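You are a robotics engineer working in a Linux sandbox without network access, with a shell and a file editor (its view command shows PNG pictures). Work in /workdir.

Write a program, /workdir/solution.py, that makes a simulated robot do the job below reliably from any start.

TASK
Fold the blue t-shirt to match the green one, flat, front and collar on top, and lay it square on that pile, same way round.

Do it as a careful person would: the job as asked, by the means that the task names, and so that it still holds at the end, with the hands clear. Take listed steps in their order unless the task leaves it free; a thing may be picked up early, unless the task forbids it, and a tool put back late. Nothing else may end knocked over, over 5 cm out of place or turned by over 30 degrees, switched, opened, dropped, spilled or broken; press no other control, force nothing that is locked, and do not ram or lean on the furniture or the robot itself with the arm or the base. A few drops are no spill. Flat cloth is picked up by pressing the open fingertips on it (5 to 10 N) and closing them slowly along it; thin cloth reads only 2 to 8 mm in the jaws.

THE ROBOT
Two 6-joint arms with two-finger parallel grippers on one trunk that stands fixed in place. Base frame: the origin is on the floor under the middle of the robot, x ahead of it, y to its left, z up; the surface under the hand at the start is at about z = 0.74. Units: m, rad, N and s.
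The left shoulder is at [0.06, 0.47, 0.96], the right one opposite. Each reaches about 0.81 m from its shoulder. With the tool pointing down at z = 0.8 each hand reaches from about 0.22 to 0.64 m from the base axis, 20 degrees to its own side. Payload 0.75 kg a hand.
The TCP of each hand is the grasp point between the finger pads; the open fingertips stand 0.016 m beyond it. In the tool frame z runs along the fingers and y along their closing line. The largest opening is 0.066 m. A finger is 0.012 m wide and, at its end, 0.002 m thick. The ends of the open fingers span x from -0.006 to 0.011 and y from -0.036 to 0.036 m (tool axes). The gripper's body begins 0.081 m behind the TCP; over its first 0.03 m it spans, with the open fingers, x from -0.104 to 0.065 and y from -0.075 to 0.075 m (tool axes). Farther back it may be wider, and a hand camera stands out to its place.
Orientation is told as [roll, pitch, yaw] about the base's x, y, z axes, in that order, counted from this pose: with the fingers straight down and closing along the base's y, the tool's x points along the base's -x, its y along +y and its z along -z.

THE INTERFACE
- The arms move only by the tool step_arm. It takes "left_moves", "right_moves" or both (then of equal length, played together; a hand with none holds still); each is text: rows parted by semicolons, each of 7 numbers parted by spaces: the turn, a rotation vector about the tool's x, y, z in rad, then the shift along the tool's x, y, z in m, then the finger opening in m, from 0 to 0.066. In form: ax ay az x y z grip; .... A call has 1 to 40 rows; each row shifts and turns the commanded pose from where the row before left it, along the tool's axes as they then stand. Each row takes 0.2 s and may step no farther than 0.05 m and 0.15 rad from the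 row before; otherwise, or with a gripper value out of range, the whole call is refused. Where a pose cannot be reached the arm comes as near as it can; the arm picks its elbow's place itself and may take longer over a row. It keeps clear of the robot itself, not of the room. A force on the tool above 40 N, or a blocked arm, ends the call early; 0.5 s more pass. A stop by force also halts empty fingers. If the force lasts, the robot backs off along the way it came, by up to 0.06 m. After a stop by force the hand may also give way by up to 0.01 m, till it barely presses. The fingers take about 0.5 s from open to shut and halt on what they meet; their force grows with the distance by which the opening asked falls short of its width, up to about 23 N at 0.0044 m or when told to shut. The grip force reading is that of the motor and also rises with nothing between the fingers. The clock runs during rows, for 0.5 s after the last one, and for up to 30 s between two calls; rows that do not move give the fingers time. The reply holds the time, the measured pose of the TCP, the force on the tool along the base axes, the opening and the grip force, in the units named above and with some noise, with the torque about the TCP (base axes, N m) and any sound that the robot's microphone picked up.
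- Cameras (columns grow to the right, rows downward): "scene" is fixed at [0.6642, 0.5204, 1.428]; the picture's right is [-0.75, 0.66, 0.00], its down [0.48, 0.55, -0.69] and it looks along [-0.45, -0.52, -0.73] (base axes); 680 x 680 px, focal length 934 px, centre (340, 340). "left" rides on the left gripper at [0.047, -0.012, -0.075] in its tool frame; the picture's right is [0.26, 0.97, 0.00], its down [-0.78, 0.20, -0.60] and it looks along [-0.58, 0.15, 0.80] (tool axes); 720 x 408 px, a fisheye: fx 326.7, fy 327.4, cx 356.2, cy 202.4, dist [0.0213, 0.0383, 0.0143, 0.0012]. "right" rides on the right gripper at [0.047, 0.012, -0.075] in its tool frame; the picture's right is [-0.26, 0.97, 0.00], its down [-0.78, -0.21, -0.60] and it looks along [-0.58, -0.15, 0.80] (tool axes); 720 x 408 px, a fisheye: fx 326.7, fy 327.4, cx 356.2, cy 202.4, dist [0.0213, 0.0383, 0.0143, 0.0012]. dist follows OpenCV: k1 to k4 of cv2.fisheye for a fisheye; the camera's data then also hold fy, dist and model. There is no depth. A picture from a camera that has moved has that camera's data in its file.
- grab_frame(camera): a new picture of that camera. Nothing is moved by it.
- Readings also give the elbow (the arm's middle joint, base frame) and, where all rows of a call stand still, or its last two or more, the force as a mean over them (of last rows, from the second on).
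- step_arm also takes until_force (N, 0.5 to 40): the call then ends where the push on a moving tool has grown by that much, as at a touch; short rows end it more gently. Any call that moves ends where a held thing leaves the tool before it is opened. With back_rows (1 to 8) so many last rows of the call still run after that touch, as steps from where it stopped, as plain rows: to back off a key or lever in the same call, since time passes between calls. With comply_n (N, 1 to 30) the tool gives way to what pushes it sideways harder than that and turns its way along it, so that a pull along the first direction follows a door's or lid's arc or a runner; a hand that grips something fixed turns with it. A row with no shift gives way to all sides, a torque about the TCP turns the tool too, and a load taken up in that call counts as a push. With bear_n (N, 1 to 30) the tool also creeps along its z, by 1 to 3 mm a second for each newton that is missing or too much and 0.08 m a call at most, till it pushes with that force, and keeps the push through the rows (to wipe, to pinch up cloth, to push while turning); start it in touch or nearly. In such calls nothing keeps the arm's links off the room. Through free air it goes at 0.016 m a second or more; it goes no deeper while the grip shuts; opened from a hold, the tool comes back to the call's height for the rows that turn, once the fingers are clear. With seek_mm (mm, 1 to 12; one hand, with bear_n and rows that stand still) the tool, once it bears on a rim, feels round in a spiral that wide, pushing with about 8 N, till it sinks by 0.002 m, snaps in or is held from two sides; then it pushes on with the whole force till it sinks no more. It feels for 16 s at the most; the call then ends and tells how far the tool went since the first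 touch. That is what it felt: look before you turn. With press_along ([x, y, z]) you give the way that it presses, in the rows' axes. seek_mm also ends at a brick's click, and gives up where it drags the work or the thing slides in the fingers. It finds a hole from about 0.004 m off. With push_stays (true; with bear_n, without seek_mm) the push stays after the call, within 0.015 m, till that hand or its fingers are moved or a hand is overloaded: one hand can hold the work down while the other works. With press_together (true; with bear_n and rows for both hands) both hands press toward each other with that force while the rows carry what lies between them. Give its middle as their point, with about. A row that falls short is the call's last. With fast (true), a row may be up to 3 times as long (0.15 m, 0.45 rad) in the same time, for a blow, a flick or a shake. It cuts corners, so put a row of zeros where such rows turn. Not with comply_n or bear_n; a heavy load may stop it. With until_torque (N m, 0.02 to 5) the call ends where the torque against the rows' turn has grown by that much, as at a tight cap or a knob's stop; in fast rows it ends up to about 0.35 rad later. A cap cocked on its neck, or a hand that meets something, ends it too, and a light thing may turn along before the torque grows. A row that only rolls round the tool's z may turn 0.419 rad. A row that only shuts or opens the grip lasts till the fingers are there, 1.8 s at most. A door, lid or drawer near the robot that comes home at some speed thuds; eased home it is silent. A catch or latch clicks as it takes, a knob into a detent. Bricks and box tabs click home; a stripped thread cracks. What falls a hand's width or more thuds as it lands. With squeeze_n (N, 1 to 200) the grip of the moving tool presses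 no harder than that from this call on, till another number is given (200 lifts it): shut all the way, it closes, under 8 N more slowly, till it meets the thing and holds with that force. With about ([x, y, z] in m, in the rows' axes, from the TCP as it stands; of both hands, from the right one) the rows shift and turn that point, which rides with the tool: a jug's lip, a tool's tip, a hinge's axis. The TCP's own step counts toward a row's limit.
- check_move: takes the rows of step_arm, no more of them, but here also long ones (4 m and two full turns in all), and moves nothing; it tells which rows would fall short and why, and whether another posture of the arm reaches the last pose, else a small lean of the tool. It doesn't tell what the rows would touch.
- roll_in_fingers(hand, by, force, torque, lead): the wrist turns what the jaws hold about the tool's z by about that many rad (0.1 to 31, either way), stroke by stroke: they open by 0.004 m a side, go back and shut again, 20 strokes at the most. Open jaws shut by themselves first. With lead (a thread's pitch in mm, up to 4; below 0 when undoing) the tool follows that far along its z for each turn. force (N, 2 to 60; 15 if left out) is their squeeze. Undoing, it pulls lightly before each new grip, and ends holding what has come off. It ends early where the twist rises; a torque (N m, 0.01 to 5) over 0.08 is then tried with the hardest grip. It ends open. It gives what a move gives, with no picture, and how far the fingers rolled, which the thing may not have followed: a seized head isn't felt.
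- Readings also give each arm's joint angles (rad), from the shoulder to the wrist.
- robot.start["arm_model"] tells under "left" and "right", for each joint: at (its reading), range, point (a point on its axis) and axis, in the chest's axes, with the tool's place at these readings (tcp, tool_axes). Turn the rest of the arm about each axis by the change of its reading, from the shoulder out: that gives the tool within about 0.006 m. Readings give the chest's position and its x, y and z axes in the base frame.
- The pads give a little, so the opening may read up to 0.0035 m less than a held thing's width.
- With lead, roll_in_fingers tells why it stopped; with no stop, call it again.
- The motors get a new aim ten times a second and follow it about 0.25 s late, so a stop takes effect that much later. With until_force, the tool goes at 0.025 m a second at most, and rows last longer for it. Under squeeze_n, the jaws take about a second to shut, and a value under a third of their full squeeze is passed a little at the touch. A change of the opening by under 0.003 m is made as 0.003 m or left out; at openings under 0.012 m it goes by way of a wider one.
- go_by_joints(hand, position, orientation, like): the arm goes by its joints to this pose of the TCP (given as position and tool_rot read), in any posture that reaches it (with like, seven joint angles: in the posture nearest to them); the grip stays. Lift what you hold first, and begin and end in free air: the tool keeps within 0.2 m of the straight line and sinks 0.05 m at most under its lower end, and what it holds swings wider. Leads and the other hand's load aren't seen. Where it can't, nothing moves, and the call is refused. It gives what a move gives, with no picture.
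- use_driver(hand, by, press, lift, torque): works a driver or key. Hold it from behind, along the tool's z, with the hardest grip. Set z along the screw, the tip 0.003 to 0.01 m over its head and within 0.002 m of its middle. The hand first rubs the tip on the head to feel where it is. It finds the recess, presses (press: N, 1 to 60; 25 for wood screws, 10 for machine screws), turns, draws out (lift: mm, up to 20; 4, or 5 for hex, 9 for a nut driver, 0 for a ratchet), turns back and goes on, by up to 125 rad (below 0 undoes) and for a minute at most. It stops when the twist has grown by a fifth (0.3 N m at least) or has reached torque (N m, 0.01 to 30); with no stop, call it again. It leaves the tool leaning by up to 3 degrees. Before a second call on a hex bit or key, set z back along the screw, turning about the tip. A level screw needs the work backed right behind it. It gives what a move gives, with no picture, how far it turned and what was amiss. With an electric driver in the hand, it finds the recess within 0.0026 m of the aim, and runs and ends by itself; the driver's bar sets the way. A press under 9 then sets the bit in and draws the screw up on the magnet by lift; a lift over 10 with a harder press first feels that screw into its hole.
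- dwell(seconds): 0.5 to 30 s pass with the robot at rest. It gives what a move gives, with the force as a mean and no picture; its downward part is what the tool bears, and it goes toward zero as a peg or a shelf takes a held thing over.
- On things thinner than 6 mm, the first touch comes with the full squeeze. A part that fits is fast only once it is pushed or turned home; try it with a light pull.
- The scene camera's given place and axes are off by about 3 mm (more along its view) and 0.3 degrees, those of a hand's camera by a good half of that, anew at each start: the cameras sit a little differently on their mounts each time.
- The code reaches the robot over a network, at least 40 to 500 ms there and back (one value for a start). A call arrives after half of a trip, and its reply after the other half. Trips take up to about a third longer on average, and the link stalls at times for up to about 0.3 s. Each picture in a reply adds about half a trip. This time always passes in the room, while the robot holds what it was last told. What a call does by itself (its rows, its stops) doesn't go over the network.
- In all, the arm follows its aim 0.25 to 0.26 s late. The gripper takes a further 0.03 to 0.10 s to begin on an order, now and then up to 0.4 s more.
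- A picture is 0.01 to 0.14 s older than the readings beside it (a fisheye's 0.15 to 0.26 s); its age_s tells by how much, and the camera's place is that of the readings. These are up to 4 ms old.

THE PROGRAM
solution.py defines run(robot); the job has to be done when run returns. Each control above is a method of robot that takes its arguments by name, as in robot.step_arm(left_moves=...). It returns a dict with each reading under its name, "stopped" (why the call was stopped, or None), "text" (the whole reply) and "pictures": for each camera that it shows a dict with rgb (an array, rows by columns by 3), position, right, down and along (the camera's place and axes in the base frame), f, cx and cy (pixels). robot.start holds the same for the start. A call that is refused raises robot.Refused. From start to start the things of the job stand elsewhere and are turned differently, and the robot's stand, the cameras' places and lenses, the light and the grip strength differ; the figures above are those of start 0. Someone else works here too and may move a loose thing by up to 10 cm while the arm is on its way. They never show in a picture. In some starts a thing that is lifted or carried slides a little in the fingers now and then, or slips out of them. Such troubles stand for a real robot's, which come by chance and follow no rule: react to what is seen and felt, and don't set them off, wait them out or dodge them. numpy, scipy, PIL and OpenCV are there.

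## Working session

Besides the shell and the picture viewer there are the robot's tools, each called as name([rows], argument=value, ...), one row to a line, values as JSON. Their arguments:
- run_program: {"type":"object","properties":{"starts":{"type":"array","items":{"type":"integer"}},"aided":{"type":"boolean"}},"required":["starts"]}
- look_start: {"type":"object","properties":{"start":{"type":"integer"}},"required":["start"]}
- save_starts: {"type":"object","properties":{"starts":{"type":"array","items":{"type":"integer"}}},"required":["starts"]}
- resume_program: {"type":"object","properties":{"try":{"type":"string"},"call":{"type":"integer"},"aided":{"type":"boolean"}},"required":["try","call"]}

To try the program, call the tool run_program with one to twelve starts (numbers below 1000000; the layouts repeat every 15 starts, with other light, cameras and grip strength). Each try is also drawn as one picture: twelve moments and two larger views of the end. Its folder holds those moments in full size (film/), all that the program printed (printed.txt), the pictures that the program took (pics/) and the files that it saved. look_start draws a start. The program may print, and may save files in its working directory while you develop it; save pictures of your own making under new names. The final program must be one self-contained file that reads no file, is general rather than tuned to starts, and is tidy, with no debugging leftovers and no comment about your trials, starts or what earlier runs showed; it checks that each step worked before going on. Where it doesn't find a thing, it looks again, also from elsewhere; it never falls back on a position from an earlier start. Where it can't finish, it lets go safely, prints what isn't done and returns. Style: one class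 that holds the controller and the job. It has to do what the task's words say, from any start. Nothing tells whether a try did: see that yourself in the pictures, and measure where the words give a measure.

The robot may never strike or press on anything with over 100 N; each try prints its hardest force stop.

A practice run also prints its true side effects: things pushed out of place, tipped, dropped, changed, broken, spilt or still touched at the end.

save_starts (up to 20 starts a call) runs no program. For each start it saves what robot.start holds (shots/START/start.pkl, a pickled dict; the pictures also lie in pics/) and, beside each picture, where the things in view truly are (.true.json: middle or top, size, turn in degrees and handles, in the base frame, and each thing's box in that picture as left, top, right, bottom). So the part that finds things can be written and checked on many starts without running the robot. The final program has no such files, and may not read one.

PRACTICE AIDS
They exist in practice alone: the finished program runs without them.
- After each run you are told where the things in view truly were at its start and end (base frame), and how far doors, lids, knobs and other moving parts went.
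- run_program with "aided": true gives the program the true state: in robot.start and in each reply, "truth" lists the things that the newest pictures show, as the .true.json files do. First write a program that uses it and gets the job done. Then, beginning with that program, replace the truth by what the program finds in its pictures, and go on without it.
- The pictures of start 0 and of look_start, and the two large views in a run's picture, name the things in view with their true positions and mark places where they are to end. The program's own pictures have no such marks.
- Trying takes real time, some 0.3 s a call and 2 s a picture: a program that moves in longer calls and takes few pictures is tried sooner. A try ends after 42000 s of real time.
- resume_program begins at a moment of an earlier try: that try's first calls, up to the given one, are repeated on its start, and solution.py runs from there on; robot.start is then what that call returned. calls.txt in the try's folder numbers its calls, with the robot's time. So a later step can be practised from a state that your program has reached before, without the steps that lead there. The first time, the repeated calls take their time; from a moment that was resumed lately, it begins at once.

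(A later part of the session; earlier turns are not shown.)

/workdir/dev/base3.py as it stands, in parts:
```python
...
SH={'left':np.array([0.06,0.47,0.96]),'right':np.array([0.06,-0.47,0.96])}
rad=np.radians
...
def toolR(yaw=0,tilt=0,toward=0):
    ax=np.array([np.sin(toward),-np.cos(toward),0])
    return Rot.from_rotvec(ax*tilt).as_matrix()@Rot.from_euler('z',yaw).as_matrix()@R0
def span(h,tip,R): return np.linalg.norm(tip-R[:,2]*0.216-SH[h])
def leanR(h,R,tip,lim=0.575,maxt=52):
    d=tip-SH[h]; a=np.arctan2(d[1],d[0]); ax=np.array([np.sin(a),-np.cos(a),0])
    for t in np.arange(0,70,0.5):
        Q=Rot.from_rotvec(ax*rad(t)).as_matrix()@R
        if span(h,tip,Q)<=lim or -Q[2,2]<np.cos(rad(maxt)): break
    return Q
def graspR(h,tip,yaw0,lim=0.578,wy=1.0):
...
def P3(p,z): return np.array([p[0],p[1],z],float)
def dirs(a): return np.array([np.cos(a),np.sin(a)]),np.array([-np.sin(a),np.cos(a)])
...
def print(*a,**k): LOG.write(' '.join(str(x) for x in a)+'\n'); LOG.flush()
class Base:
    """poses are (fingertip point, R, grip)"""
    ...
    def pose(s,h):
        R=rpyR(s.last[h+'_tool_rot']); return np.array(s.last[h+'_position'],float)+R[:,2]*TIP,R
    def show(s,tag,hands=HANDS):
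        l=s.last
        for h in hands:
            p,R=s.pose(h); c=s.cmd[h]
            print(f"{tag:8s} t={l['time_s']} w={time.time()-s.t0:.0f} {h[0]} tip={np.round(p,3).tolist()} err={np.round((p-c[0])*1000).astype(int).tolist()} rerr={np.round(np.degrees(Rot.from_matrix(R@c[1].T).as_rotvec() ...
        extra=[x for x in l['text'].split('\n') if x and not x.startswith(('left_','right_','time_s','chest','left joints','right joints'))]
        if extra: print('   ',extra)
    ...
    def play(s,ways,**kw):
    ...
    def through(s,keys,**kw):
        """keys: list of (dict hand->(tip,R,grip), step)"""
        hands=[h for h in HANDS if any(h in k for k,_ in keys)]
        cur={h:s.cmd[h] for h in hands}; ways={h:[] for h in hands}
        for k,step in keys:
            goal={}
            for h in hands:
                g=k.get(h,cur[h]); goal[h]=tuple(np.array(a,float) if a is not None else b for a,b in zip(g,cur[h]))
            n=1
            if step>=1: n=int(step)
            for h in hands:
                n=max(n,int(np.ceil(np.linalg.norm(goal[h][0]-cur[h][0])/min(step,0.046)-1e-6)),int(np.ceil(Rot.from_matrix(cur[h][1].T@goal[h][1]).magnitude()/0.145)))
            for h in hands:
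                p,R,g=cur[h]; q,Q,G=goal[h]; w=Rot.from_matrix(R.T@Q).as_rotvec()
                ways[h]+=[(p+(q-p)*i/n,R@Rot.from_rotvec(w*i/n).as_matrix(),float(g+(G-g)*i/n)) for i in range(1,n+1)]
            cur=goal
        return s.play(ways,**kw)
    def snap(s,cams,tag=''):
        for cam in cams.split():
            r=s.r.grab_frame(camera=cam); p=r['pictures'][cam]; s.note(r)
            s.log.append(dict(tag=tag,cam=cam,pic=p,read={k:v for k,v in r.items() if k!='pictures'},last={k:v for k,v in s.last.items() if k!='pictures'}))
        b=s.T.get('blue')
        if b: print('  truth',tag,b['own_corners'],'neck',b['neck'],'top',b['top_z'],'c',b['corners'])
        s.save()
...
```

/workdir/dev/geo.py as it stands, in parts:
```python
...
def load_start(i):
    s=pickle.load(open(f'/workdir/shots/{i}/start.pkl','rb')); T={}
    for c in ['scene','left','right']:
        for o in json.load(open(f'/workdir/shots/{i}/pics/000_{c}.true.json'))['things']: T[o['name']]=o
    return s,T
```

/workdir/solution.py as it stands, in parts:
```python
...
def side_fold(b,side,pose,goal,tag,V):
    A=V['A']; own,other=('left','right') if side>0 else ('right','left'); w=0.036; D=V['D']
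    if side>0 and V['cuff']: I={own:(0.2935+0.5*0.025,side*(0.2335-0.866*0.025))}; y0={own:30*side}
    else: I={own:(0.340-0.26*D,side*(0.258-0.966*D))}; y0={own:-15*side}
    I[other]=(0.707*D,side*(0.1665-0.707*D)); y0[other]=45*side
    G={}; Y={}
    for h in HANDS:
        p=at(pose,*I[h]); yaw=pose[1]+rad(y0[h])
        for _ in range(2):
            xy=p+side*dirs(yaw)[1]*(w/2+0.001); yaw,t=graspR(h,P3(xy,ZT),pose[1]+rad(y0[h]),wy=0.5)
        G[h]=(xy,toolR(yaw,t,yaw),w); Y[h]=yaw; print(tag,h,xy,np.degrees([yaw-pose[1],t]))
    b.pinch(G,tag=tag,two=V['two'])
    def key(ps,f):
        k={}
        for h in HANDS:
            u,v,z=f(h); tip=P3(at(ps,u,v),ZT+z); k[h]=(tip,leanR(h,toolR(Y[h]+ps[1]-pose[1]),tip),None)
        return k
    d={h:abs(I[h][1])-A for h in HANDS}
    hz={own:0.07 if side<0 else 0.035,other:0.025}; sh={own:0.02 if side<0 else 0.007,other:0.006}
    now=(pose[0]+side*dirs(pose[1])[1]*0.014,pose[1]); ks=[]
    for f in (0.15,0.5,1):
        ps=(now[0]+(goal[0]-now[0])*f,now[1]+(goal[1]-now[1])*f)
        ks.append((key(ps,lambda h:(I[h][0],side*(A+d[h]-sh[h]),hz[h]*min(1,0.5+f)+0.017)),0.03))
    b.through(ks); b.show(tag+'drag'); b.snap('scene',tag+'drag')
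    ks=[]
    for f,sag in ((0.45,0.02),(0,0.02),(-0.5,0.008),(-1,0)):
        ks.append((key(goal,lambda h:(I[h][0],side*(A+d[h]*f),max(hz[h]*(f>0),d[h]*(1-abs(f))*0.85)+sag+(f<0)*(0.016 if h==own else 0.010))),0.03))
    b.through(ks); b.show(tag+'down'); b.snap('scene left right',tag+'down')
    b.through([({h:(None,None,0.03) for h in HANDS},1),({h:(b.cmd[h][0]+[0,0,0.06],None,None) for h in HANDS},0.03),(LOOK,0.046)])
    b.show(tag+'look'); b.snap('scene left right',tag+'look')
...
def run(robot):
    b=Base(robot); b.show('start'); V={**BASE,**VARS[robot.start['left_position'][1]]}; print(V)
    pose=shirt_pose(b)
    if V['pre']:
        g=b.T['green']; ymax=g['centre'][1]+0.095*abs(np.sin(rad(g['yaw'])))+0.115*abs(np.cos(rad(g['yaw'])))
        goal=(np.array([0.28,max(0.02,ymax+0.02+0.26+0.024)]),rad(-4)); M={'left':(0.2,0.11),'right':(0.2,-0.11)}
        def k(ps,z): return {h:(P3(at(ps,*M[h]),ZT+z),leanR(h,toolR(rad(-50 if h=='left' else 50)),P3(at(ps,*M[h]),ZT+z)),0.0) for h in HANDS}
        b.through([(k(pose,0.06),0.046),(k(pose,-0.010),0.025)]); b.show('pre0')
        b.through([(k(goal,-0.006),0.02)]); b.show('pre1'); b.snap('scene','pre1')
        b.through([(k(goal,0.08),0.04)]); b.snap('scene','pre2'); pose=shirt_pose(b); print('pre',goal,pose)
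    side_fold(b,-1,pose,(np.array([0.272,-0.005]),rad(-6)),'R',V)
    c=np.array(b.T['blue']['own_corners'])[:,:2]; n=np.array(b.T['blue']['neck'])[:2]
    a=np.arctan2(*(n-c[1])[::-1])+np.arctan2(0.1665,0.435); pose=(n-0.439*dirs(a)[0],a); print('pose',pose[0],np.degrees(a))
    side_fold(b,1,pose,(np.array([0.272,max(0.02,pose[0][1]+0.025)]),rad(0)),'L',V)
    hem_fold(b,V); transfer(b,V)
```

```bash
cd /workdir/dev; cat > fake.py <<'E'
# kinematic stand-in for the robot: checks row limits, joint ranges, hand clearance and counts time
import numpy as np, pickle, json, sys, os
from scipy.spatial.transform import Rotation as Rot
from geo import load_start
R0=np.diag([-1.,1.,-1.]); J=[0,1,3,4,5,6]
class Arm:
    def __init__(s,m):
        s.at=np.array(m['at'])[J]; s.rng=np.array(m['range'])[J]; s.pt=np.array(m['point'])[J]+[0,0,0.96]; s.ax=np.array(m['axis'])[J]
        s.tcp=np.array(m['tcp'])+[0,0,0.96]; s.R=np.array(m['tool_axes']).T; s.q=s.at.copy()
    def fk(s,q):
        R=np.eye(3); t=np.zeros(3); A=[]; P=[]
        for i in range(6):
            A.append(R@s.ax[i]); P.append(R@s.pt[i]+t)
            Q=Rot.from_rotvec(s.ax[i]*(q[i]-s.at[i])).as_matrix(); t=t+R@(s.pt[i]-Q@s.pt[i]); R=R@Q
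        return R@s.tcp+t,R@s.R,np.array(A),np.array(P)
    def ik(s,p,R):
        q=s.q.copy()
        for _ in range(25):
            x,Q,A,P=s.fk(q); e=np.r_[p-x,0.2*Rot.from_matrix(R@Q.T).as_rotvec()]
            if np.linalg.norm(e)<3e-4: break
            Jm=np.vstack([np.cross(A,x-P).T,0.2*A.T]); q=np.clip(q+np.clip(Jm.T@np.linalg.solve(Jm@Jm.T+1e-5*np.eye(6),e),-.3,.3),*s.rng.T)
        dq=np.abs(q-s.q).max(); s.q=q; s.P=P; return np.linalg.norm(e),dq
def hull(p,R):
    pts=[(x,y,z) for x in(-0.03,0.03) for y in np.linspace(-0.075,0.075,5) for z in(-0.081,-0.11)]+[(x,y,z) for x in(-0.104,-0.07,0.065) for y in(-0.025,0.025) for z in(-0.081,-0.11,-0.13)]+[(x,y,z) for x in(-0.03,0.03) for y in(-0.03,0.03) for z in(-0.15,-0.19,-0.22)]
    return p+np.array(pts)@R.T
class Fake:
    class Refused(Exception): pass
    def __init__(s,i):
        s.i=i; s.start,T=load_start(i); s.start['truth']=list(T.values()); s.t=0; s.said={}
        s.p={h:np.array(s.start[h+'_position']) for h in('left','right')}; s.R={h:Rot.from_euler('xyz',s.start[h+'_tool_rot']).as_matrix()@R0 for h in s.p}; s.g={h:.066 for h in s.p}
        s.arm={h:Arm(s.start['arm_model'][h]) for h in s.p}; s.fake=True
    def rep(s):
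        r=dict(s.start); r['time_s']=round(s.t,1); r.pop('truth')
        for h in s.p: r[h+'_position']=s.p[h].tolist(); r[h+'_tool_rot']=Rot.from_matrix(s.R[h]@R0).as_euler('xyz').tolist(); r[h+'_opening']=max(s.g[h],0.004)
        return r
    def warn(s,k,*a):
        if s.t-s.said.get(k,-9)>1.0: print('!!',s.i,f't={s.t:.1f}',k,*a)
        s.said[k]=s.t
    def step_arm(s,left_moves=None,right_moves=None,fast=False,**kw):
        k=3 if fast else 1
        M={h:[np.array(r.split(),float) for r in m.split(';')] for h,m in(('left',left_moves),('right',right_moves)) if m}
        n=len(next(iter(M.values()))); assert n<=40 and all(len(m)==n for m in M.values())
        for i in range(n):
            s.t+=0.2
            for h,m in M.items():
                r=m[i]; assert np.linalg.norm(r[:3])<=0.15*k and np.linalg.norm(r[3:6])<=0.05*k and 0<=r[6]<=0.066,r
                if np.abs(r[:6]).max()<1e-6 and abs(r[6]-s.g[h])>0.002 and h==list(M)[0]: s.t+=1.0
                s.p[h]=s.p[h]+s.R[h]@r[3:6]; s.R[h]=s.R[h]@Rot.from_rotvec(r[:3]).as_matrix(); s.g[h]=r[6]
                e,dq=s.arm[h].ik(s.p[h],s.R[h]); q=s.arm[h].q; H=hull(s.p[h],s.R[h])
                if e>0.003: s.warn('reach '+h,s.p[h].round(3),round(e,3),np.degrees(q).round())
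                elif dq>0.45: s.warn('jump '+h,s.p[h].round(3),np.degrees(q).round())
                if ((H[:,0]<0.18)&(H[:,2]<0.845)).any(): s.warn('platform '+h,s.p[h].round(3))
                if H[:,2].min()<0.755: s.warn('low '+h,s.p[h].round(3),H[:,2].min().round(3))
            d=np.linalg.norm(hull(s.p['left'],s.R['left'])[:,None]-hull(s.p['right'],s.R['right'])[None],axis=-1).min()
            if d<0.04: s.warn('hands',round(d,3),s.p['left'].round(3),s.p['right'].round(3))
        s.t+=0.7; return s.rep()
    def grab_frame(s,camera): s.t+=0.25; return s.rep()
    def check_move(s,**k): return {}
if __name__=='__main__':
    sys.path.insert(0,'/workdir'); import solution
    for i in sys.argv[1:]: f=Fake(int(i)); solution.run(f); print(i,'time',round(f.t))
E
cat > e4.py <<'E'
def camR(p): return np.array([p['right'],p['down'],p['along']],float).T
def project(p,P):
    q=(np.asarray(P,float)-p['position'])@camR(p)
    r=np.hypot(q[...,0],q[...,1])+1e-12; th=np.arctan2(r,q[...,2]); k=p['dist']; t2=th*th
    d=th*(1+t2*(k[0]+t2*(k[1]+t2*(k[2]+t2*k[3]))))
    return np.stack([p['cx']+p['f']*d*q[...,0]/r,p['cy']+p['fy']*d*q[...,1]/r],-1)
def extreme(pic,c,d,z=0.744):
    g=np.arange(-0.06,0.06,0.001); X,Y=np.meshgrid(c[0]+g,c[1]+g,indexing='ij')
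    uv=project(pic,np.stack([X,Y,np.full_like(X,z)],-1)).astype(np.float32)
    im=cv2.remap(pic['rgb'],uv[...,0],uv[...,1],cv2.INTER_LINEAR).astype(int)
    m=cv2.morphologyEx(((im[...,2]-im[...,0]>25)&(im[...,2]>70)).astype(np.uint8),cv2.MORPH_OPEN,np.ones((3,3),np.uint8))>0
    if m.sum()<200: return c
    P=np.stack([X[m],Y[m]],-1); s=P@d; q=P[s>s.max()-0.003].mean(0)+0.002*d
    return q if np.linalg.norm(q-c)<0.035 else c
def unit(v): v=np.array(v,float); return v/np.linalg.norm(v)
def Rz(a): return Rot.from_euler('z',a).as_matrix()
def lean(R,t,toward): return Rot.from_rotvec(np.array([np.sin(toward),-np.cos(toward),0])*t).as_matrix()@R
def slerp(A,B,f): return A@Rot.from_rotvec(Rot.from_matrix(A.T@B).as_rotvec()*f).as_matrix()
def at(pose,u,v): U,V=dirs(pose[1]); return pose[0]+u*U+v*V
def wrap(a): return (a+np.pi)%(2*np.pi)-np.pi
def pinch(b,G,C,tag,depth=0.011):
    """G: hand->(xy,R,opening); C: hand->(expected corner, outward direction)"""
    b.through([({h:(P3(g[0],ZT+0.10),leanR(h,g[1],P3(g[0],ZT+0.10),0.585),0.066) for h,g in G.items()},0.046),({h:(P3(g[0],ZT+0.045),g[1],None) for h,g in G.items()},0.03)])
    b.snap(' '.join(G),tag+'hover'); off={}
    for i,h in enumerate(G):
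        off[h]=np.zeros(2)
        if h in C and not b.fake: off[h]=extreme(b.log[i-len(G)]['pic'],*C[h])-C[h][0]
        print(tag,'offset',h,np.round(off[h]*1000))
    xy={h:g[0]+off[h]-0.004*unit(g[0]-SH[h][:2]) for h,g in G.items()}
    b.through([({h:(P3(xy[h],ZT+0.035),None,g[2]) for h,g in G.items()},2),({h:(P3(xy[h],ZT+0.01),None,None) for h in G},0.015),({h:(P3(xy[h],ZT-depth),None,None) for h in G},0.012)])
    b.show(tag+'press',G); b.snap(' '.join(G),tag+'press')
    for _ in range(2):
        b.through([({h:(None,None,0.0) for h in G},1)])
        if not b.last['stopped']: break
    b.show(tag+'shut',G); b.snap('scene '+' '.join(G),tag+'shut')
    return off
REST={'left':(np.array([0.36,0.33,1.0]),toolR(rad(-40),rad(10),rad(-40)),0.066),'right':(np.array([0.36,-0.25,1.0]),toolR(rad(40),rad(10),rad(40)),0.066)}
def look(b,y,tag,x=0.44):
    k={'left':(np.array([x,y+0.21,1.09]),toolR(rad(-90),rad(15),rad(-90)),0.066),'right':REST['right']}
    b.through([({h:(P3(b.cmd[h][0],max(b.cmd[h][0][2],0.88)),leanR(h,b.cmd[h][1],P3(b.cmd[h][0],0.88),0.59,70),None) for h in HANDS},0.04),(k,0.046)]); b.show(tag); b.snap('scene left right',tag)
def shirt_pose(b,use='both'):
    if b.fake and hasattr(b,'guess'): return b.guess
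    c=np.array(b.T['blue']['own_corners'])[:,:2]; n=np.array(b.T['blue']['neck'])[:2]
    if use=='both': a=np.arctan2(*(n-(c[0]+c[1])/2)[::-1])
    elif use=='left': a=np.arctan2(*(n-c[1])[::-1])+np.arctan2(0.1665,0.435)
    else: a=np.arctan2(*(n-c[0])[::-1])-np.arctan2(0.1665,0.435)
    return n-0.439*dirs(a)[0],a
def ends(b):
    c=np.array(b.T['blue']['corners'])[:,:2]; n=np.array(b.T['blue']['neck'])[:2]
    o=np.argsort(-np.linalg.norm(c-n,axis=1)); m=c[o[:2]].mean(0); a=np.arctan2(*(n-m)[::-1])
    print('  ends',m,round(np.degrees(a),1),'W',np.linalg.norm(c[o[0]]-c[o[1]]).round(3),np.linalg.norm(c[o[2]]-c[o[3]]).round(3),'L',np.linalg.norm(n-m).round(3))
    return m,a,n,c
def strip_pose(b):
    if b.fake: return b.guess
    m,a,n,c=ends(b); return n-0.439*dirs(a)[0],a
def packet_pose(b):
    if b.fake: return b.guess
    m,a,n,c=ends(b); return m+0.112*dirs(a)[0],a
def slide(b,pose,goal,M,tag,z=-0.010,Rf=None,n=1):
    def k(ps,z):
        o={}
        for h in M:
            tip=P3(at(ps,*M[h]),ZT+z); R=Rf(h,ps) if Rf else toolR(rad(-50 if h=='left' else 50))
            o[h]=(tip,leanR(h,R,tip,0.58),0.0 if len(M)>1 else 0.066)
        return o
    b.through([(k(pose,0.08),0.046),(k(pose,0.02),0.03),(k(pose,z),0.015)]); b.show(tag+'0',M); b.snap('scene',tag+'0')
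    b.through([(k((pose[0]+(goal[0]-pose[0])*f,pose[1]+(goal[1]-pose[1])*f),z+0.004),0.022) for f in np.arange(1,n+1)/n]); b.show(tag+'1',M)
    b.through([(k(goal,0.09),0.04)]); b.guess=goal; b.snap('scene '+' '.join(M),tag+'2')
def sleeve_grasp(h,side,pose,w):
    c=at(pose,0.340,side*0.259); out=unit(at(pose,0.27,side*0.96)-pose[0])
    yaw,t=graspR(h,P3(c-0.015*out,ZT),pose[1]-side*rad(15),lim=0.582,wy=0.5); inner=c-0.032*out
    xy=inner+side*dirs(yaw)[1]*(w/2+0.001); print('sleeve',h,xy,np.degrees([yaw-pose[1],t]))
    return (xy,toolR(yaw,t,yaw),w),(c,out),(0.340-0.27*0.032,0.259-0.96*0.032)
def one_hand_fold(b,side,pose,tag,V):
    h='left'; G,C,I=sleeve_grasp(h,side,pose,0.04); off=pinch(b,{h:G},{h:C},tag)[h]
    pose=shirt_pose(b,'both' if side<0 else 'left'); d=I[1]-V['A']; R1=G[1]
    R2=lean(toolR(pose[1],rad(15 if side<0 else 30),pose[1]),rad(V['ln'] if side<0 else V['ln']/2),pose[1]+side*rad(90)); ks=[]
    for f,z,sag in ((0.8,0.38,0.02),(0.45,0.68,0.02),(0,0.82,0.02),(-0.45,0.70,0.01),(-0.8,0.42,0),(-0.97,0.2,0)):
        g=(1-f)/2; tip=P3(at(pose,I[0]+V['du']*min(1,1.4*g),side*(V['A']+d*f))+off*0.7,ZT+d*z+sag)
        ks.append(({h:(tip,leanR(h,slerp(R1,R2,g),tip,0.582),None)},0.03))
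    b.through(ks); b.show(tag+'down',[h]); b.snap('scene left',tag+'down')
    p=b.cmd[h][0]; inw=-side*dirs(pose[1])[1]
    b.through([({h:(None,None,0.03)},1),({h:(p+P3(inw*0.035,0.025),None,None)},0.02)])
    look(b,pose[0][1],tag+'look')
def two_hand_fold(b,side,pose,goal,tag,V):
    A=V['A']; own,other=('left','right') if side>0 else ('right','left'); w=0.046; D=0.042
    G={}; C={}; I={}; G[own],C[own],I[own]=sleeve_grasp(own,side,pose,0.04)
    I[other]=(0.707*D,0.1665-0.707*D); p=at(pose,I[other][0],side*I[other][1]); yaw=pose[1]+rad(45*side)
    for _ in range(2):
        xy=p+side*dirs(yaw)[1]*(w/2+0.001); yaw,t=graspR(other,P3(xy,ZT),pose[1]+rad(45*side),wy=0.5)
    G[other]=(xy,toolR(yaw,t,yaw),w); C[other]=(at(pose,0,side*0.1665),unit(at(pose,-1,side)-pose[0]))
    off=pinch(b,G,C,tag)
    R1={h:Rz(goal[1]-pose[1])@G[h][1] for h in HANDS}
    R2={own:toolR(goal[1]),other:lean(toolR(goal[1]),rad(V['ln']),goal[1]+side*rad(90))}
    def key(ps,f,g):
        k={}
        for h in HANDS:
            u,v,z=f(h); tip=P3(at(ps,u,v)+0.7*off[h],ZT+z); k[h]=(tip,leanR(h,slerp(R1[h],R2[h],g),tip,0.582),None)
        return k
    d={h:I[h][1]-A for h in HANDS}
    hz={own:0.07 if side<0 else 0.035,other:0.025}; sh={own:0.02 if side<0 else 0.007,other:0.006}
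    now=(pose[0]+side*dirs(pose[1])[1]*0.014,pose[1]); ks=[]
    for f in (0.15,0.5,1):
        ps=(now[0]+(goal[0]-now[0])*f,now[1]+(goal[1]-now[1])*f)
        ks.append((key(ps,lambda h:(I[h][0],side*(A+d[h]-sh[h]),hz[h]*min(1,0.5+f)+0.017),0),0.03))
    b.through(ks); b.show(tag+'drag'); b.snap('scene',tag+'drag'); ks=[]; b.guess=goal
    for f,z,sag in ((0.45,0.68,0.02),(0,0.82,0.02),(-0.45,0.70,0.01),(-0.8,0.42,0),(-0.97,0.2,0)):
        ks.append((key(goal,lambda h:(I[h][0]+V['du']*(h==own)*(1-f)/2,side*(A+d[h]*f),max(hz[h]*(f>0),d[h]*z,0.028)+sag),(1-f)/2),0.03))
    b.through(ks); b.show(tag+'down'); b.snap('scene left right',tag+'down'); inw=-side*dirs(goal[1])[1]
    b.through([({h:(None,None,0.03) for h in HANDS},1),({h:(b.cmd[h][0]+P3(inw*(0.035 if h==other else 0.005),0.025),None,None) for h in HANDS},0.02)])
    look(b,goal[0][1],tag+'look')
def collar_fold(b,pose,V):
    S={'left':1,'right':-1}; w=0.046; G={}; C={}
    cs=np.array(b.T['blue']['corners'])[:,:2]
    for h in HANDS:
        c=at(pose,0.427,S[h]*0.086); q=cs[np.argmin(np.linalg.norm(cs-c,axis=1))]
        if np.linalg.norm(q-c)<0.025 and not b.fake: c=q
        out=unit(at(pose,0.45,S[h]*0.89)-pose[0]); xy=c+at(pose,-0.022,-S[h]*0.015)-pose[0]
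        yaw,t=graspR(h,P3(xy,ZT),pose[1]-S[h]*rad(35),lim=0.586,wy=2); G[h]=(xy,toolR(yaw,t,yaw),w); C[h]=(c,out); print('collar',h,xy,np.degrees([yaw-pose[1],t]))
    off=pinch(b,G,C,'C',depth=0.010)
    pose=strip_pose(b); a=pose[1]; u0=0.395; u1=V['u1']; H=V['h']
    v={h:(G[h][0]-pose[0])@dirs(a)[1]-S[h]*0.004 for h in HANDS}
    R2={h:lean(toolR(a-S[h]*rad(V['cy']),rad(33),a-S[h]*rad(V['cy'])),rad(8),a) for h in HANDS}; ks=[]
    for f,z,sag in ((0.04,0.35*H,0.02),(0.12,0.7*H,0.02),(0.28,H,0.02),(0.5,H,0.017),(0.72,H,0.017),(0.88,0.5*(H+0.035),0.005),(1,0.035,0)):
        k={}
        for h in HANDS:
            tip=P3(at(pose,u0+(u1-u0)*f,v[h])+off[h]*0.7,ZT+z+sag); k[h]=(tip,leanR(h,slerp(G[h][1],R2[h],min(1,f*1.6)),tip,0.586),None)
        ks.append((k,0.03))
    b.through(ks[:4]); b.show('Ctop'); b.snap('scene left right','Ctop')
    b.through(ks[4:]); b.show('Cdown'); b.snap('scene left right','Cdown')
    b.through([({h:(None,None,0.03) for h in HANDS},1),({h:(b.cmd[h][0]+P3(at(pose,-0.015,S[h]*0.025)-pose[0],0.045),None,None) for h in HANDS},0.02)])
    b.guess=(at(pose,0.10,0),a+np.pi); look(b,pose[0][1],'Clook',0.38)
def hitch(V):
    r=np.array([-V['s'],-0.093+V['D']]); L=np.linalg.norm(r); return r,np.arctan2(r[1],r[0]),L,0.0064/max(L,0.075)
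def pile_pose(b):
    g=b.T['green']; return np.array(g['centre'][:2]),rad(g['yaw']+90)
def turn(b,V):
    pose=packet_pose(b); pose=(pose[0],pose[1]%(2*np.pi)); pile=pile_pose(b); r,al,L,ax=hitch(V)
    th=pile[1]+al; A1=pile[0]-ax*dirs(th)[0]; y0=0.07 if V['rot']=='wrist' else 0.03
    x0=np.clip(pile[0][0]+(y0-pile[0][1])/np.tan(th),0.40,0.475 if V['rot']=='wrist' else 0.52); th0=th
    for _ in range(5):
        A0=np.array([x0,y0])-ax*dirs(th0)[0]; ch=np.arctan2(*(A1-A0)[::-1]); th0=0.5*th0+0.5*(ch+0.7*(ch-th))
    goal=(np.array([x0,y0]),th0-al); print('turn',pose,goal,np.degrees([th0,th]))
    if V['rot']=='wrist':
        y=rad(30)-pose[1]; b.through([(REST,0.046)])
        slide(b,pose,goal,{'left':(0,0)},'W',z=V['pz'],Rf=lambda h,ps:toolR(ps[1]+y),n=8)
    else:
        mid=((pose[0]+goal[0])/2+[0.02,0],(pose[1]+goal[1])/2)
        for i,(p,q) in enumerate(((pose,mid),(mid,goal))):
            if i: p=packet_pose(b); p=(p[0],mid[1]+wrap(p[1]-mid[1]))
            ph=rad(85)-(p[1]+q[1])/2; M={'left':0.06*dirs(ph)[0],'right':-0.06*dirs(ph)[0]}
            def Rf(h,ps):
                y=ps[1]+ph+(-np.pi if h=='left' else 0); return toolR(y,rad(32),y)
            slide(b,p,q,M,'W%d'%i,z=V['pz'],Rf=Rf,n=4)
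    look(b,goal[0][1],'Wlook',goal[0][0]-0.02)
def transfer(b,V):
    h='right'; pose=packet_pose(b); pile=pile_pose(b); r,al,L,ax=hitch(V); w=V['D']+0.014; none=V['rot']=='none'
    pose=(pose[0],pose[1]%(2*np.pi) if none else wrap(pose[1]))
    cl=rad(-40) if V['s']>0.07 else 0; yaw=pose[1]+cl; xy=at(pose,*r)-dirs(yaw)[1]*w/2
    for t in sorted(range(-28,41),key=abs):
        R=lean(toolR(yaw,rad(t),yaw),rad(V['tt']),yaw+rad(90))
        if span(h,P3(xy,ZT),R)<0.582: break
    else: R=leanR(h,toolR(yaw,rad(-28),yaw),P3(xy,ZT),0.59)
    print('hitch',xy,np.degrees(yaw),t)
    view=(np.array([0.42,0.28,1.04]),toolR(rad(-90),rad(30),rad(-90)),0.066)
    b.through([({'left':view,h:(P3(xy+[0,-0.05],0.92),toolR(yaw/2+0.3),0.066)},0.046)])
    pinch(b,{h:(xy,R,w)},{},'T',depth=0.006-w/2*np.sin(rad(V['tt'])))
    p2=packet_pose(b); pose=(p2[0],pose[1]+wrap(p2[1]-pose[1])); th0=pose[1]+al; th1=pile[1]+al
    A0=b.cmd[h][0][:2]-(L+ax)*dirs(th0)[0]; A1=pile[0]-ax*dirs(th1)[0]; path=[(A0,th0)]
    if none:
        A=A0+0.03*dirs(th0)[0]; path.append((A,th0)); T=np.linspace(th0,th1+rad(15),14)
        for a0,a1 in zip(T,T[1:]): A=A+0.045*(a0-a1)*dirs((a0+a1)/2)[0]; path.append((A,a1))
    A,a=path[-1]; m=np.linalg.norm(A1-A); T0,T1=m*dirs(a)[0],m*dirs(th1)[0]
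    for t in np.linspace(0,1,int(m/0.022)+2)[1:]:
        p=(2*t**3-3*t*t+1)*A+(t**3-2*t*t+t)*T0+(3*t*t-2*t**3)*A1+(t**3-t*t)*T1
        d=(6*t*t-6*t)*(A-A1)+(3*t*t-4*t+1)*T0+(3*t*t-2*t)*T1; path.append((p,np.arctan2(d[1],d[0])))
    P=np.array([p+(L+ax)*dirs(a)[0] for p,a in path]); rest=np.r_[np.cumsum(np.linalg.norm(np.diff(P,axis=0),axis=1)[::-1])[::-1],0]; ks=[]; marks=[]
    for i,((_,a),p) in enumerate(zip(path,P)):
        q=np.abs(np.array(dirs(pile[1]))@(p-pile[0]))-[0.1145,0.0945]; dist=np.linalg.norm(np.maximum(q,0))
        z=np.interp(dist,[0.015,0.09],[0.042+V['hh'],0.025]); z=min(z,np.interp(rest[i],[0,0.07],[0.056,0.042+V['hh']])); z=min(z,0.02+0.8*(rest[0]-rest[i]))
        tip=P3(p,ZT+z+np.interp(rest[i],[0,0.07],[0.003,0.018]))
        Q=lean(toolR(yaw+a-th0),rad(V['tt']+V['tl']*min(1,i/6)),yaw+a-th0+rad(90))
        ks.append(({h:(tip,leanR(h,slerp(Rz(a-th0)@R,Q,min(1,i/3)),tip,0.582),None)},0.03))
    i1=int(np.argmax(rest<0.17)); i2=int(np.argmax(rest<0.09)); print('path',np.round(P[::3],3).tolist(),[round(np.degrees(a)) for _,a in path[::3]])
    b.through(ks[:i1]); b.show('Tedge',[h]); b.snap('scene left right','Tedge')
    near=(np.array([min(0.46,pile[0][0]),0.10,1.04]),toolR(rad(-90),rad(33),rad(-90)),0.066)
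    b.through(ks[i1:i2]); b.through([({'left':near},0.046)]); b.snap('scene left','Tmid')
    b.through(ks[i2:]); b.show('Tdown',[h]); b.snap('scene left right','Tdown')
    p=b.cmd[h][0]; o=-dirs(pile[1]+cl)[1]
    b.through([({h:(None,None,0.026)},1),({h:(p+P3(o*0.035,0.02),None,None)},0.015),({h:(p+P3(o*0.04,0.10),None,None)},0.04),({h:(P3(at(pile,0,-0.14),1.02),toolR(pile[1]+rad(90),rad(5),pile[1]+rad(90)),0.066)},0.046)])
    b.show('Tend',[h]); b.snap('scene left right','Tend'); print(b.T)
BASE=dict(S=1,A=0.089,du=0.012,ln=35,h=0.08,u1=0.025,cy=90,rot='wrist',pz=-0.002,s=0,D=0.036,tt=0,tl=0,hh=0.04)
VARS={0.2262:dict(), 0.2661:dict(S=2,du=0,rot='two',s=0.05,tl=25), 0.3554:dict(du=0.025,h=0.11,rot='two',tl=25), 0.367:dict(S=2,du=0,h=0.11,hh=0.065,cy=60),
      0.2453:dict(du=0,h=0.06,s=0.05,pz=0.003), 0.3821:dict(h=0.15,rot='two',tt=12,pz=0.003), 0.3826:dict(du=0.025,rot='none',cy=60), 0.245:dict(S=2,du=0.008,h=0.06,rot='none',s=0.04),
      0.2651:dict(rot='none',ln=0,tl=25), 0.3841:dict(du=0,h=0.11,s=0.085,cy=60), 0.2657:dict(S=2,du=0.008,tt=12,tl=20,D=0.045), 0.4006:dict(du=0.04,hh=0.025,tl=25)}
def run(robot):
    b=Base(robot); b.fake=hasattr(robot,'fake'); b.show('start'); V={**BASE,**VARS[robot.start['left_position'][1]]}; print(V)
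    pose=shirt_pose(b); g=b.T['green']; ymax=g['centre'][1]+0.095*abs(np.sin(rad(g['yaw'])))+0.115*abs(np.cos(rad(g['yaw'])))
    home=(np.array([0.243,0.0]),0.0)
    if V['S']==1:
        slide(b,pose,(np.array([0.243,0.215]),0.0),{'left':(0.24,0.09),'right':(0.11,-0.12)},'pre')
        b.through([({'right':REST['right']},0.046)]) 
        one_hand_fold(b,-1,shirt_pose(b),'R',V); one_hand_fold(b,1,shirt_pose(b,'left'),'L',V)
    else:
        slide(b,pose,(np.array([0.28,max(0.02,ymax+0.30)]),rad(-4)),{'left':(0.24,0.09),'right':(0.11,-0.12)},'pre')
        two_hand_fold(b,-1,shirt_pose(b),(np.array([0.272,-0.005]),rad(-6)),'R',V)
        pose=shirt_pose(b,'left'); two_hand_fold(b,1,pose,(np.array([0.272,max(0.035,pose[0][1]+0.025)]),rad(0)),'L',V)
    slide(b,strip_pose(b),home,{'left':(0.215,0),'right':(0.05,0)},'mv',z=-0.008,Rf=lambda h,ps:toolR(rad(-70),rad(30),rad(-70)) if h=='left' else toolR(rad(90),rad(30),rad(90)))
    collar_fold(b,strip_pose(b),V)
    if V['rot']!='none': turn(b,V)
    transfer(b,V)
E
cat base3.py e4.py > ../solution.py; python3 fake.py 12 27 3 18 21 0 4 8 9 10 11 13 2>&1 | cut -c1-150 | head -90
```

```text
!! 12 t=51.3 low right [0.292 0.204 0.743] 0.752
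!! 12 t=53.1 hands 0.038 [0.455 0.136 0.748] [0.292 0.119 0.746]
!! 12 t=57.2 hands 0.037 [0.478 0.016 0.845] [ 0.336 -0.017  0.845]
!! 12 t=73.4 platform left [0.261 0.084 0.803]
!! 12 t=73.4 platform right [ 0.261 -0.084  0.803]
!! 12 t=95.1 reach right [ 0.498 -0.059  0.936] 0.094 [ 43.  53.  23.   0. 103.  18.]
!! 12 t=98.0 reach right [ 0.491 -0.012  0.795] 0.166 [ 50.  70.   2. -11. 119.  27.]
!! 12 t=101.1 reach right [ 0.49  -0.013  0.749] 0.22 [ 50.  70.   2. -12. 125.  26.]
!! 12 t=102.5 reach right [ 0.49  -0.013  0.771] 0.196 [ 50.  70.   2. -12. 123.  26.]
!! 12 t=106.2 reach right [ 0.53  -0.221  0.856] 0.083 [ 28.  70.   2.   0. 126.  18.]
!! 12 t=109.7 reach right [ 0.528 -0.285  0.856] 0.086 [ 22.  70.   2.   0. 126.  16.]
!! 12 t=113.1 reach right [ 0.512 -0.37   0.815] 0.228 [ 10.  70.   2. -25. 126. -40.]
12 time 118
!! 27 t=6.7 hands 0.029 [0.495 0.131 0.847] [ 0.408 -0.06   0.847]
!! 27 t=51.5 hands 0.022 [0.484 0.043 0.834] [0.322 0.027 0.834]
!! 27 t=53.5 hands 0.022 [0.475 0.031 0.747] [0.312 0.015 0.747]
!! 27 t=56.8 hands 0.037 [0.478 0.016 0.845] [ 0.336 -0.017  0.845]
!! 27 t=73.0 platform left [0.261 0.084 0.803]
!! 27 t=73.0 platform right [ 0.261 -0.084  0.803]
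!! 27 t=85.6 hands 0.039 [0.465 0.078 0.84 ] [ 0.438 -0.048  0.84 ]
!! 27 t=96.8 reach right [ 0.535 -0.117  0.959] 0.033 [ 36.  68.   2.   1. 115. -21.]
!! 27 t=100.6 reach right [ 0.593 -0.016  0.791] 0.211 [ 48.  70.   2. -29. 105. -52.]
!! 27 t=101.4 low right [ 0.591 -0.018  0.753] 0.751
!! 27 t=103.8 reach right [ 0.591 -0.018  0.745] 0.265 [ 48.  70.   2. -30. 111. -56.]
!! 27 t=103.8 low right [ 0.591 -0.018  0.745] 0.743
!! 27 t=105.2 reach right [ 0.591 -0.018  0.767] 0.244 [ 48.  70.   2. -30. 109. -55.]
!! 27 t=110.4 reach right [ 0.605 -0.328  0.855] 0.102 [  7.  70.   2.  28. 126. -18.]
!! 27 t=114.1 reach right [ 0.555 -0.365  0.854] 0.174 [  4.  70.   2.  48. 126.  30.]
!! 27 t=117.8 reach right [ 0.462 -0.375  0.813] 0.413 [  3.  70.   2.  67. 126.  98.]
27 time 123
!! 3 t=50.7 low right [0.292 0.204 0.743] 0.752
!! 3 t=52.5 hands 0.038 [0.455 0.137 0.747] [0.292 0.119 0.746]
!! 3 t=56.6 hands 0.037 [0.478 0.016 0.845] [ 0.336 -0.017  0.845]
!! 3 t=73.0 platform left [0.261 0.084 0.803]
!! 3 t=73.0 platform right [ 0.261 -0.084  0.803]
!! 3 t=83.5 jump right [ 0.396 -0.04   0.756] [52. 41. 98. -0. 10.  1.]
!! 3 t=87.0 hands 0.039 [0.484 0.064 0.841] [ 0.416 -0.033  0.842]
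!! 3 t=88.8 reach left [0.408 0.068 0.834] 0.005 [  49.   29.  101. -175.  -18.  175.]
!! 3 t=90.8 jump left [0.422 0.074 0.753] [  45.   40.  100. -143.  -11.  132.]
!! 3 t=93.0 hands 0.04 [0.553 0.083 0.755] [ 0.469 -0.023  0.756]
!! 3 t=100.8 reach right [ 0.525 -0.102  0.936] 0.014 [38. 53. 28.  0. 96. 20.]
3 time 123
!! 18 t=7.3 hands 0.034 [0.465 0.182 0.848] [0.434 0.001 0.848]
!! 18 t=52.3 hands 0.022 [0.484 0.043 0.834] [0.322 0.027 0.834]
!! 18 t=54.3 hands 0.022 [0.475 0.031 0.747] [0.312 0.015 0.747]
!! 18 t=57.6 hands 0.037 [0.478 0.016 0.845] [ 0.336 -0.017  0.845]
!! 18 t=70.5 jump left [0.306 0.075 0.83 ] [ 61.  20. 121. -74.   6.  70.]
!! 18 t=70.5 jump right [ 0.306 -0.075  0.83 ] [ 61.  20. 121. -74.   6.  71.]
!! 18 t=70.9 platform left [0.277 0.075 0.802]
!! 18 t=70.9 platform right [ 0.277 -0.075  0.802]
!! 18 t=73.8 platform left [0.262 0.075 0.788]
!! 18 t=73.8 platform right [ 0.262 -0.075  0.788]
!! 18 t=75.3 jump left [0.247 0.1   0.863] [ 68.   8. 131. -67.  12.  70.]
!! 18 t=75.3 jump right [ 0.247 -0.1    0.863] [ 68.   8. 131. -67.  12.  70.]
!! 18 t=95.5 reach right [ 0.508 -0.055  0.936] 0.108 [ 43.  53.  19.   0. 109.  14.]
18 time 119
!! 21 t=51.1 low right [0.292 0.204 0.743] 0.752
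!! 21 t=52.9 hands 0.038 [0.455 0.136 0.747] [0.292 0.119 0.746]
!! 21 t=57.0 hands 0.037 [0.478 0.016 0.845] [ 0.336 -0.017  0.845]
!! 21 t=73.0 platform left [0.261 0.084 0.803]
!! 21 t=73.0 platform right [ 0.261 -0.084  0.803]
!! 21 t=93.1 reach right [ 0.512 -0.082  0.947] 0.052 [ 41.  48.  26.   0.  94. -11.]
!! 21 t=96.6 reach right [ 0.533 -0.012  0.794] 0.181 [ 40.  70.   2.  16. 114. -22.]
!! 21 t=99.7 reach right [ 0.532 -0.013  0.748] 0.234 [ 40.  70.   2.  17. 120. -21.]
!! 21 t=101.1 reach right [ 0.532 -0.013  0.77 ] 0.211 [ 40.  70.   2.  16. 118. -21.]
!! 21 t=106.0 reach right [ 0.534 -0.313  0.856] 0.087 [ 18.  70.   2.  -0. 126. -22.]
!! 21 t=109.5 reach right [ 0.493 -0.375  0.856] 0.25 [ 10.  70.   2. -31. 126. -81.]
!! 21 t=112.9 reach right [ 0.433 -0.422  0.815] 0.416 [  7.  70.   2. -49. 126. -96.]
21 time 118
!! 0 t=50.9 low right [0.292 0.204 0.743] 0.752
!! 0 t=52.7 hands 0.038 [0.455 0.136 0.747] [0.292 0.119 0.746]
!! 0 t=56.8 hands 0.037 [0.478 0.016 0.845] [ 0.336 -0.017  0.845]
!! 0 t=73.6 platform left [0.261 0.084 0.803]
!! 0 t=73.6 platform right [ 0.261 -0.084  0.803]
!! 0 t=82.1 jump left [0.315 0.059 0.758] [  58.   33.  114. -151.   -1.  150.]
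!! 0 t=83.9 jump right [ 0.372 -0.044  0.761] [ 53.  38. 102.  11.   8. -14.]
!! 0 t=87.2 hands 0.039 [0.465 0.063 0.843] [ 0.381 -0.032  0.843]
!! 0 t=89.2 reach left [0.381 0.069 0.834] 0.006 [  51.   26.  106. -175.  -16.  175.]
!! 0 t=91.2 jump left [0.392 0.074 0.758] [  48.   37.  105. -138.   -9.  128.]
0 time 122
!! 4 t=51.1 low right [0.292 0.204 0.743] 0.752
!! 4 t=52.9 hands 0.038 [0.455 0.137 0.747] [0.292 0.119 0.746]
!! 4 t=57.0 hands 0.037 [0.478 0.016 0.845] [ 0.336 -0.017  0.845]
!! 4 t=69.7 jump left [0.326 0.075 0.827] [ 58.  22. 119. -65.   5.  59.]
!! 4 t=69.7 jump right [ 0.326 -0.074  0.827] [ 58.  22. 119. -65.   5.  60.]
!! 4 t=70.1 platform left [0.284 0.075 0.801]
!! 4 t=70.1 platform right [ 0.284 -0.074  0.801]
!! 4 t=73.0 platform left [0.262 0.075 0.788]
!! 4 t=73.0 platform right [ 0.262 -0.074  0.788]
!! 4 t=74.5 jump left [0.247 0.099 0.863] [ 68.   8. 131. -67.  12.  69.]
```

```bash
cd /workdir/dev; python3 - <<'E'
s=open('base3.py').read()
s=s.replace("""            cur=goal
        return s.play(ways,**kw)""","""            cur=goal
        ways={h:[(p,leanR(h,R,p,0.592,75) if span(h,p,R)>0.592 else R,g) for p,R,g in w] for h,w in ways.items()}
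        return s.play(ways,**kw)""")
open('base4.py','w').write(s)
s=open('e4.py').read()
s=s.replace("R2={h:lean(toolR(a-S[h]*rad(V['cy']),rad(33),a-S[h]*rad(V['cy'])),rad(8),a) for h in HANDS}","R2={h:lean(toolR(a-S[h]*rad(V['cy']),rad(33),a-S[h]*rad(90)),rad(5),a) for h in HANDS}")
s=s.replace("P3(at(pose,-0.015,S[h]*0.025)-pose[0],0.045)","P3(at(pose,0,S[h]*0.03)-pose[0],0.05)")
s=s.replace("y=ps[1]+ph+(-np.pi if h=='left' else 0); return toolR(y,rad(32),y)","y=ps[1]+ph; return toolR(y-rad(90),rad(19),y+(-np.pi if h=='left' else 0))")
s=s.replace("M={'left':0.06*dirs(ph)[0],'right':-0.06*dirs(ph)[0]}","M={'left':0.064*dirs(ph)[0],'right':-0.064*dirs(ph)[0]}")
s=s.replace("{'left':(0.215,0),'right':(0.05,0)},'mv',z=-0.008,Rf=lambda h,ps:toolR(rad(-70),rad(30),rad(-70)) if h=='left' else toolR(rad(90),rad(30),rad(90)))","{'left':(0.22,0),'right':(0.035,0)},'mv',z=-0.008,Rf=lambda h,ps:toolR(rad(-20),rad(30),rad(-95)) if h=='left' else toolR(rad(90),rad(25),rad(90)))")
s=s.replace("np.array([0.243,0.215])","np.array([0.243,0.21])")
s=s.replace("R=Rf(h,ps) if Rf else toolR(rad(-50 if h=='left' else 50))","R=Rf(h,ps) if Rf else toolR(rad(-25 if h=='left' else 70),rad(10),rad(-90 if h=='left' else 90))")
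open('e4.py','w').write(s)
E
cat base4.py e4.py > ../solution.py; python3 fake.py 12 27 3 18 21 0 4 8 9 10 11 13 2>&1 | cut -c1-150 | head -70
```

```text
!! 12 t=14.1 low left [ 0.551 -0.028  0.74 ] 0.752
!! 12 t=16.3 low left [ 0.551 -0.028  0.74 ] 0.752
!! 12 t=58.0 hands 0.021 [0.523 0.031 0.848] [ 0.399 -0.031  0.847]
12 time 119
!! 27 t=7.3 hands 0.036 [0.465 0.104 0.848] [ 0.435 -0.08   0.848]
!! 27 t=57.8 hands 0.021 [0.523 0.031 0.848] [ 0.399 -0.031  0.847]
Traceback (most recent call last):
  File "/workdir/dev/fake.py", line 61, in <module>
    for i in sys.argv[1:]: f=Fake(int(i)); solution.run(f); print(i,'time',round(f.t))
                                           ~~~~~~~~~~~~^^^
  File "/workdir/solution.py", line 306, in run
    transfer(b,V)
    ~~~~~~~~^^^^^
  File "/workdir/solution.py", line 261, in transfer
    b.through([({'left':view,h:(P3(xy+[0,-0.05],0.92),toolR(yaw/2+0.3),0.066)},0.046)])
    ~~~~~~~~~^^^^^^^^^^^^^^^^^^^^^^^^^^^^^^^^^^^^^^^^^^^^^^^^^^^^^^^^^^^^^^^^^^^^^^^^^^
  File "/workdir/solution.py", line 79, in through
    return s.play(ways,**kw)
           ~~~~~~^^^^^^^^^^^
  File "/workdir/solution.py", line 56, in play
    s.last=s.r.step_arm(**a,**kw)
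           ~~~~~~~~~~~~^^^^^^^^^^
  File "/workdir/dev/fake.py", line 46, in step_arm
    r=m[i]; assert np.linalg.norm(r[:3])<=0.15*k and np.linalg.norm(r[3:6])<=0.05*k and 0<=r[6]<=0.066,r
                   ^^^^^^^^^^^^^^^^^^^^^^^^^^^^^^^^^^^^^^^^^^^^^^^^^^^^^^^^^^^^^^^^^^^^^^^^^^^^^^^^^^^
AssertionError: [ 0.07158 -0.16087 -0.06227 -0.03641 -0.01351  0.01866  0.066  ]
```

```bash
cd /workdir/dev; python3 - <<'E'
s=open('base4.py').read()
s=s.replace("""        return s.play(ways,**kw)
    def snap""","""        out={h:[] for h in hands}; prev={h:s.cmd[h] for h in hands}
        for i in range(len(ways[hands[0]])):
            w={h:Rot.from_matrix(prev[h][1].T@ways[h][i][1]).as_rotvec() for h in hands}
            n=max(int(max(np.linalg.norm(w[h])/0.149,(np.linalg.norm(ways[h][i][0]-prev[h][0])+0.016*np.linalg.norm(w[h]))/0.0495))+1 for h in hands)
            for h in hands:
                p,R,g=prev[h]; q,Q,G=prev[h]=ways[h][i]
                out[h]+=[(p+(q-p)*j/n,R@Rot.from_rotvec(w[h]*j/n).as_matrix(),g+(G-g)*j/n) for j in range(1,n+1)]
        return s.play(out,**kw)
    def snap""")
open('base4.py','w').write(s)
s=open('e4.py').read()
s=s.replace("    collar_fold(b,strip_pose(b),V)\n","    b.through([({'left':(np.array([0.52,0.13,0.86]),None,None),'right':(np.array([0.36,-0.13,0.86]),None,None)},0.046)])\n    collar_fold(b,strip_pose(b),V)\n")
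s=s.replace("lim=0.582,wy=0.5); inner","lim=0.587,wy=0.5); inner")
s=s.replace("b.through([(k(goal,0.09),0.04)]); b.guess=goal; b.snap('scene '+' '.join(M),tag+'2')","b.through([(k(goal,0.09),0.04)]); b.guess=goal; b.snap('scene '+' '.join(M),tag+'2')\n    if tag=='pre': b.through([({'right':(b.cmd['right'][0]+[0,-0.08,0.02],None,None),'left':(b.cmd['left'][0]+[-0.07,0.03,0.02],None,None)},0.046)])")
open('e4.py','w').write(s)
E
cat base4.py e4.py > ../solution.py; python3 fake.py 12 27 3 18 21 0 4 8 9 10 11 13 2>&1 | cut -c1-150 | head -70
```

```text
12 time 121
!! 27 t=105.8 reach right [ 0.591 -0.018  0.753] 0.011 [ 48.  70.  41. -47.  40.  -5.]
!! 27 t=105.8 low right [ 0.591 -0.018  0.753] 0.751
!! 27 t=108.2 reach right [ 0.591 -0.018  0.745] 0.024 [ 48.  70.  40. -47.  40.  -5.]
!! 27 t=108.2 low right [ 0.591 -0.018  0.745] 0.743
27 time 127
!! 3 t=90.4 hands 0.034 [0.485 0.064 0.843] [ 0.416 -0.033  0.843]
3 time 127
18 time 122
21 time 120
!! 0 t=90.8 hands 0.04 [0.466 0.063 0.844] [ 0.38  -0.032  0.844]
0 time 126
4 time 111
8 time 113
9 time 110
10 time 121
11 time 121
13 time 119
```

```bash
cd /workdir/dev; sed -i "s/    goal=(np.array(\[x0,y0\]),th0-al); print/    th0=min(th0,rad(-65)); goal=(np.array([x0,y0]),th0-al); print/; s/0.475 if V\['rot'\]=='wrist' else 0.52/0.475 if V['rot']=='wrist' else 0.50/" e4.py; cat base4.py e4.py > ../solution.py; python3 fake.py 27 3 21 10 2>&1 | cut -c1-150 | head -20; grep -E "^(sleeve|collar|turn|hitch|path)" log.txt | cut -c1-260
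```

```text
!! 27 t=89.6 hands 0.037 [0.461 0.075 0.842] [ 0.422 -0.045  0.842]
27 time 127
!! 3 t=90.4 hands 0.034 [0.474 0.066 0.843] [ 0.407 -0.035  0.843]
3 time 127
21 time 120
10 time 120
sleeve right [ 0.59861792 -0.18541074] [15.  7.]
sleeve left [0.63289966 0.20691622] [-15.  12.]
collar left [0.648 0.071] [-35.  36.]
collar right [ 0.648 -0.071] [35. 36.]
turn (array([0.343, 0.   ]), 3.141592653589793) (array([0.5 , 0.03]), np.float64(1.156403006772679)) [ -65.        -133.2570117]
hitch [ 0.55492785 -0.04878408] 66.25701170431289 21
path [[0.552, -0.051], [0.593, -0.107], [0.625, -0.174], [0.639, -0.247], [0.617, -0.32], [0.536, -0.368]] [-65, -61, -62, -69, -83, -111]
sleeve left [ 0.56383614 -0.0363817 ] [-30.  43.]
sleeve left [0.57977134 0.45847961] [-15.   0.]
collar left [0.648 0.071] [-35.  36.]
collar right [ 0.648 -0.071] [35. 36.]
turn (array([0.343, 0.   ]), 3.141592653589793) (array([0.5 , 0.03]), np.float64(0.2238680254996117)) [ -77.17330697 -112.        ]
hitch [ 0.51820423 -0.04995377] 12.826693029054844 13
path [[0.515, -0.053], [0.522, -0.117], [0.518, -0.183], [0.497, -0.247], [0.455, -0.302]] [-77, -80, -85, -94, -107]
sleeve left [ 0.56383614 -0.0363817 ] [-30.  43.]
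sleeve left [0.57977134 0.45847961] [-15.   0.]
collar left [0.648 0.071] [-35.  36.]
collar right [ 0.648 -0.071] [35. 36.]
turn (array([0.343, 0.   ]), 3.141592653589793) (array([0.475, 0.07 ]), np.float64(1.156403006772679)) [ -65.        -117.2570117]
hitch [ 0.52992785 -0.00878408] 66.25701170431289 23
path [[0.527, -0.012], [0.545, -0.077], [0.557, -0.148], [0.557, -0.22], [0.543, -0.291], [0.51, -0.356], [0.456, -0.409]] [-65, -68, -73, -79, -87, -98, -112]
sleeve left [ 0.56383614 -0.0363817 ] [-30.  43.]
sleeve left [0.57977134 0.45847961] [-15.   0.]
collar left [0.648 0.071] [-35.  36.]
collar right [ 0.648 -0.071] [35. 36.]
turn (array([0.343, 0.   ]), 3.141592653589793) (array([0.475, 0.07 ]), np.float64(1.4164160157799803)) [ -65.         -145.15465974]
hitch [ 0.53470418 -0.04157726] 41.15465973892826 16
path [[0.532, -0.044], [0.546, -0.116], [0.547, -0.195], [0.522, -0.273], [0.449, -0.326], [0.337, -0.315]] [-65, -70, -77, -90, -112, -145]
```

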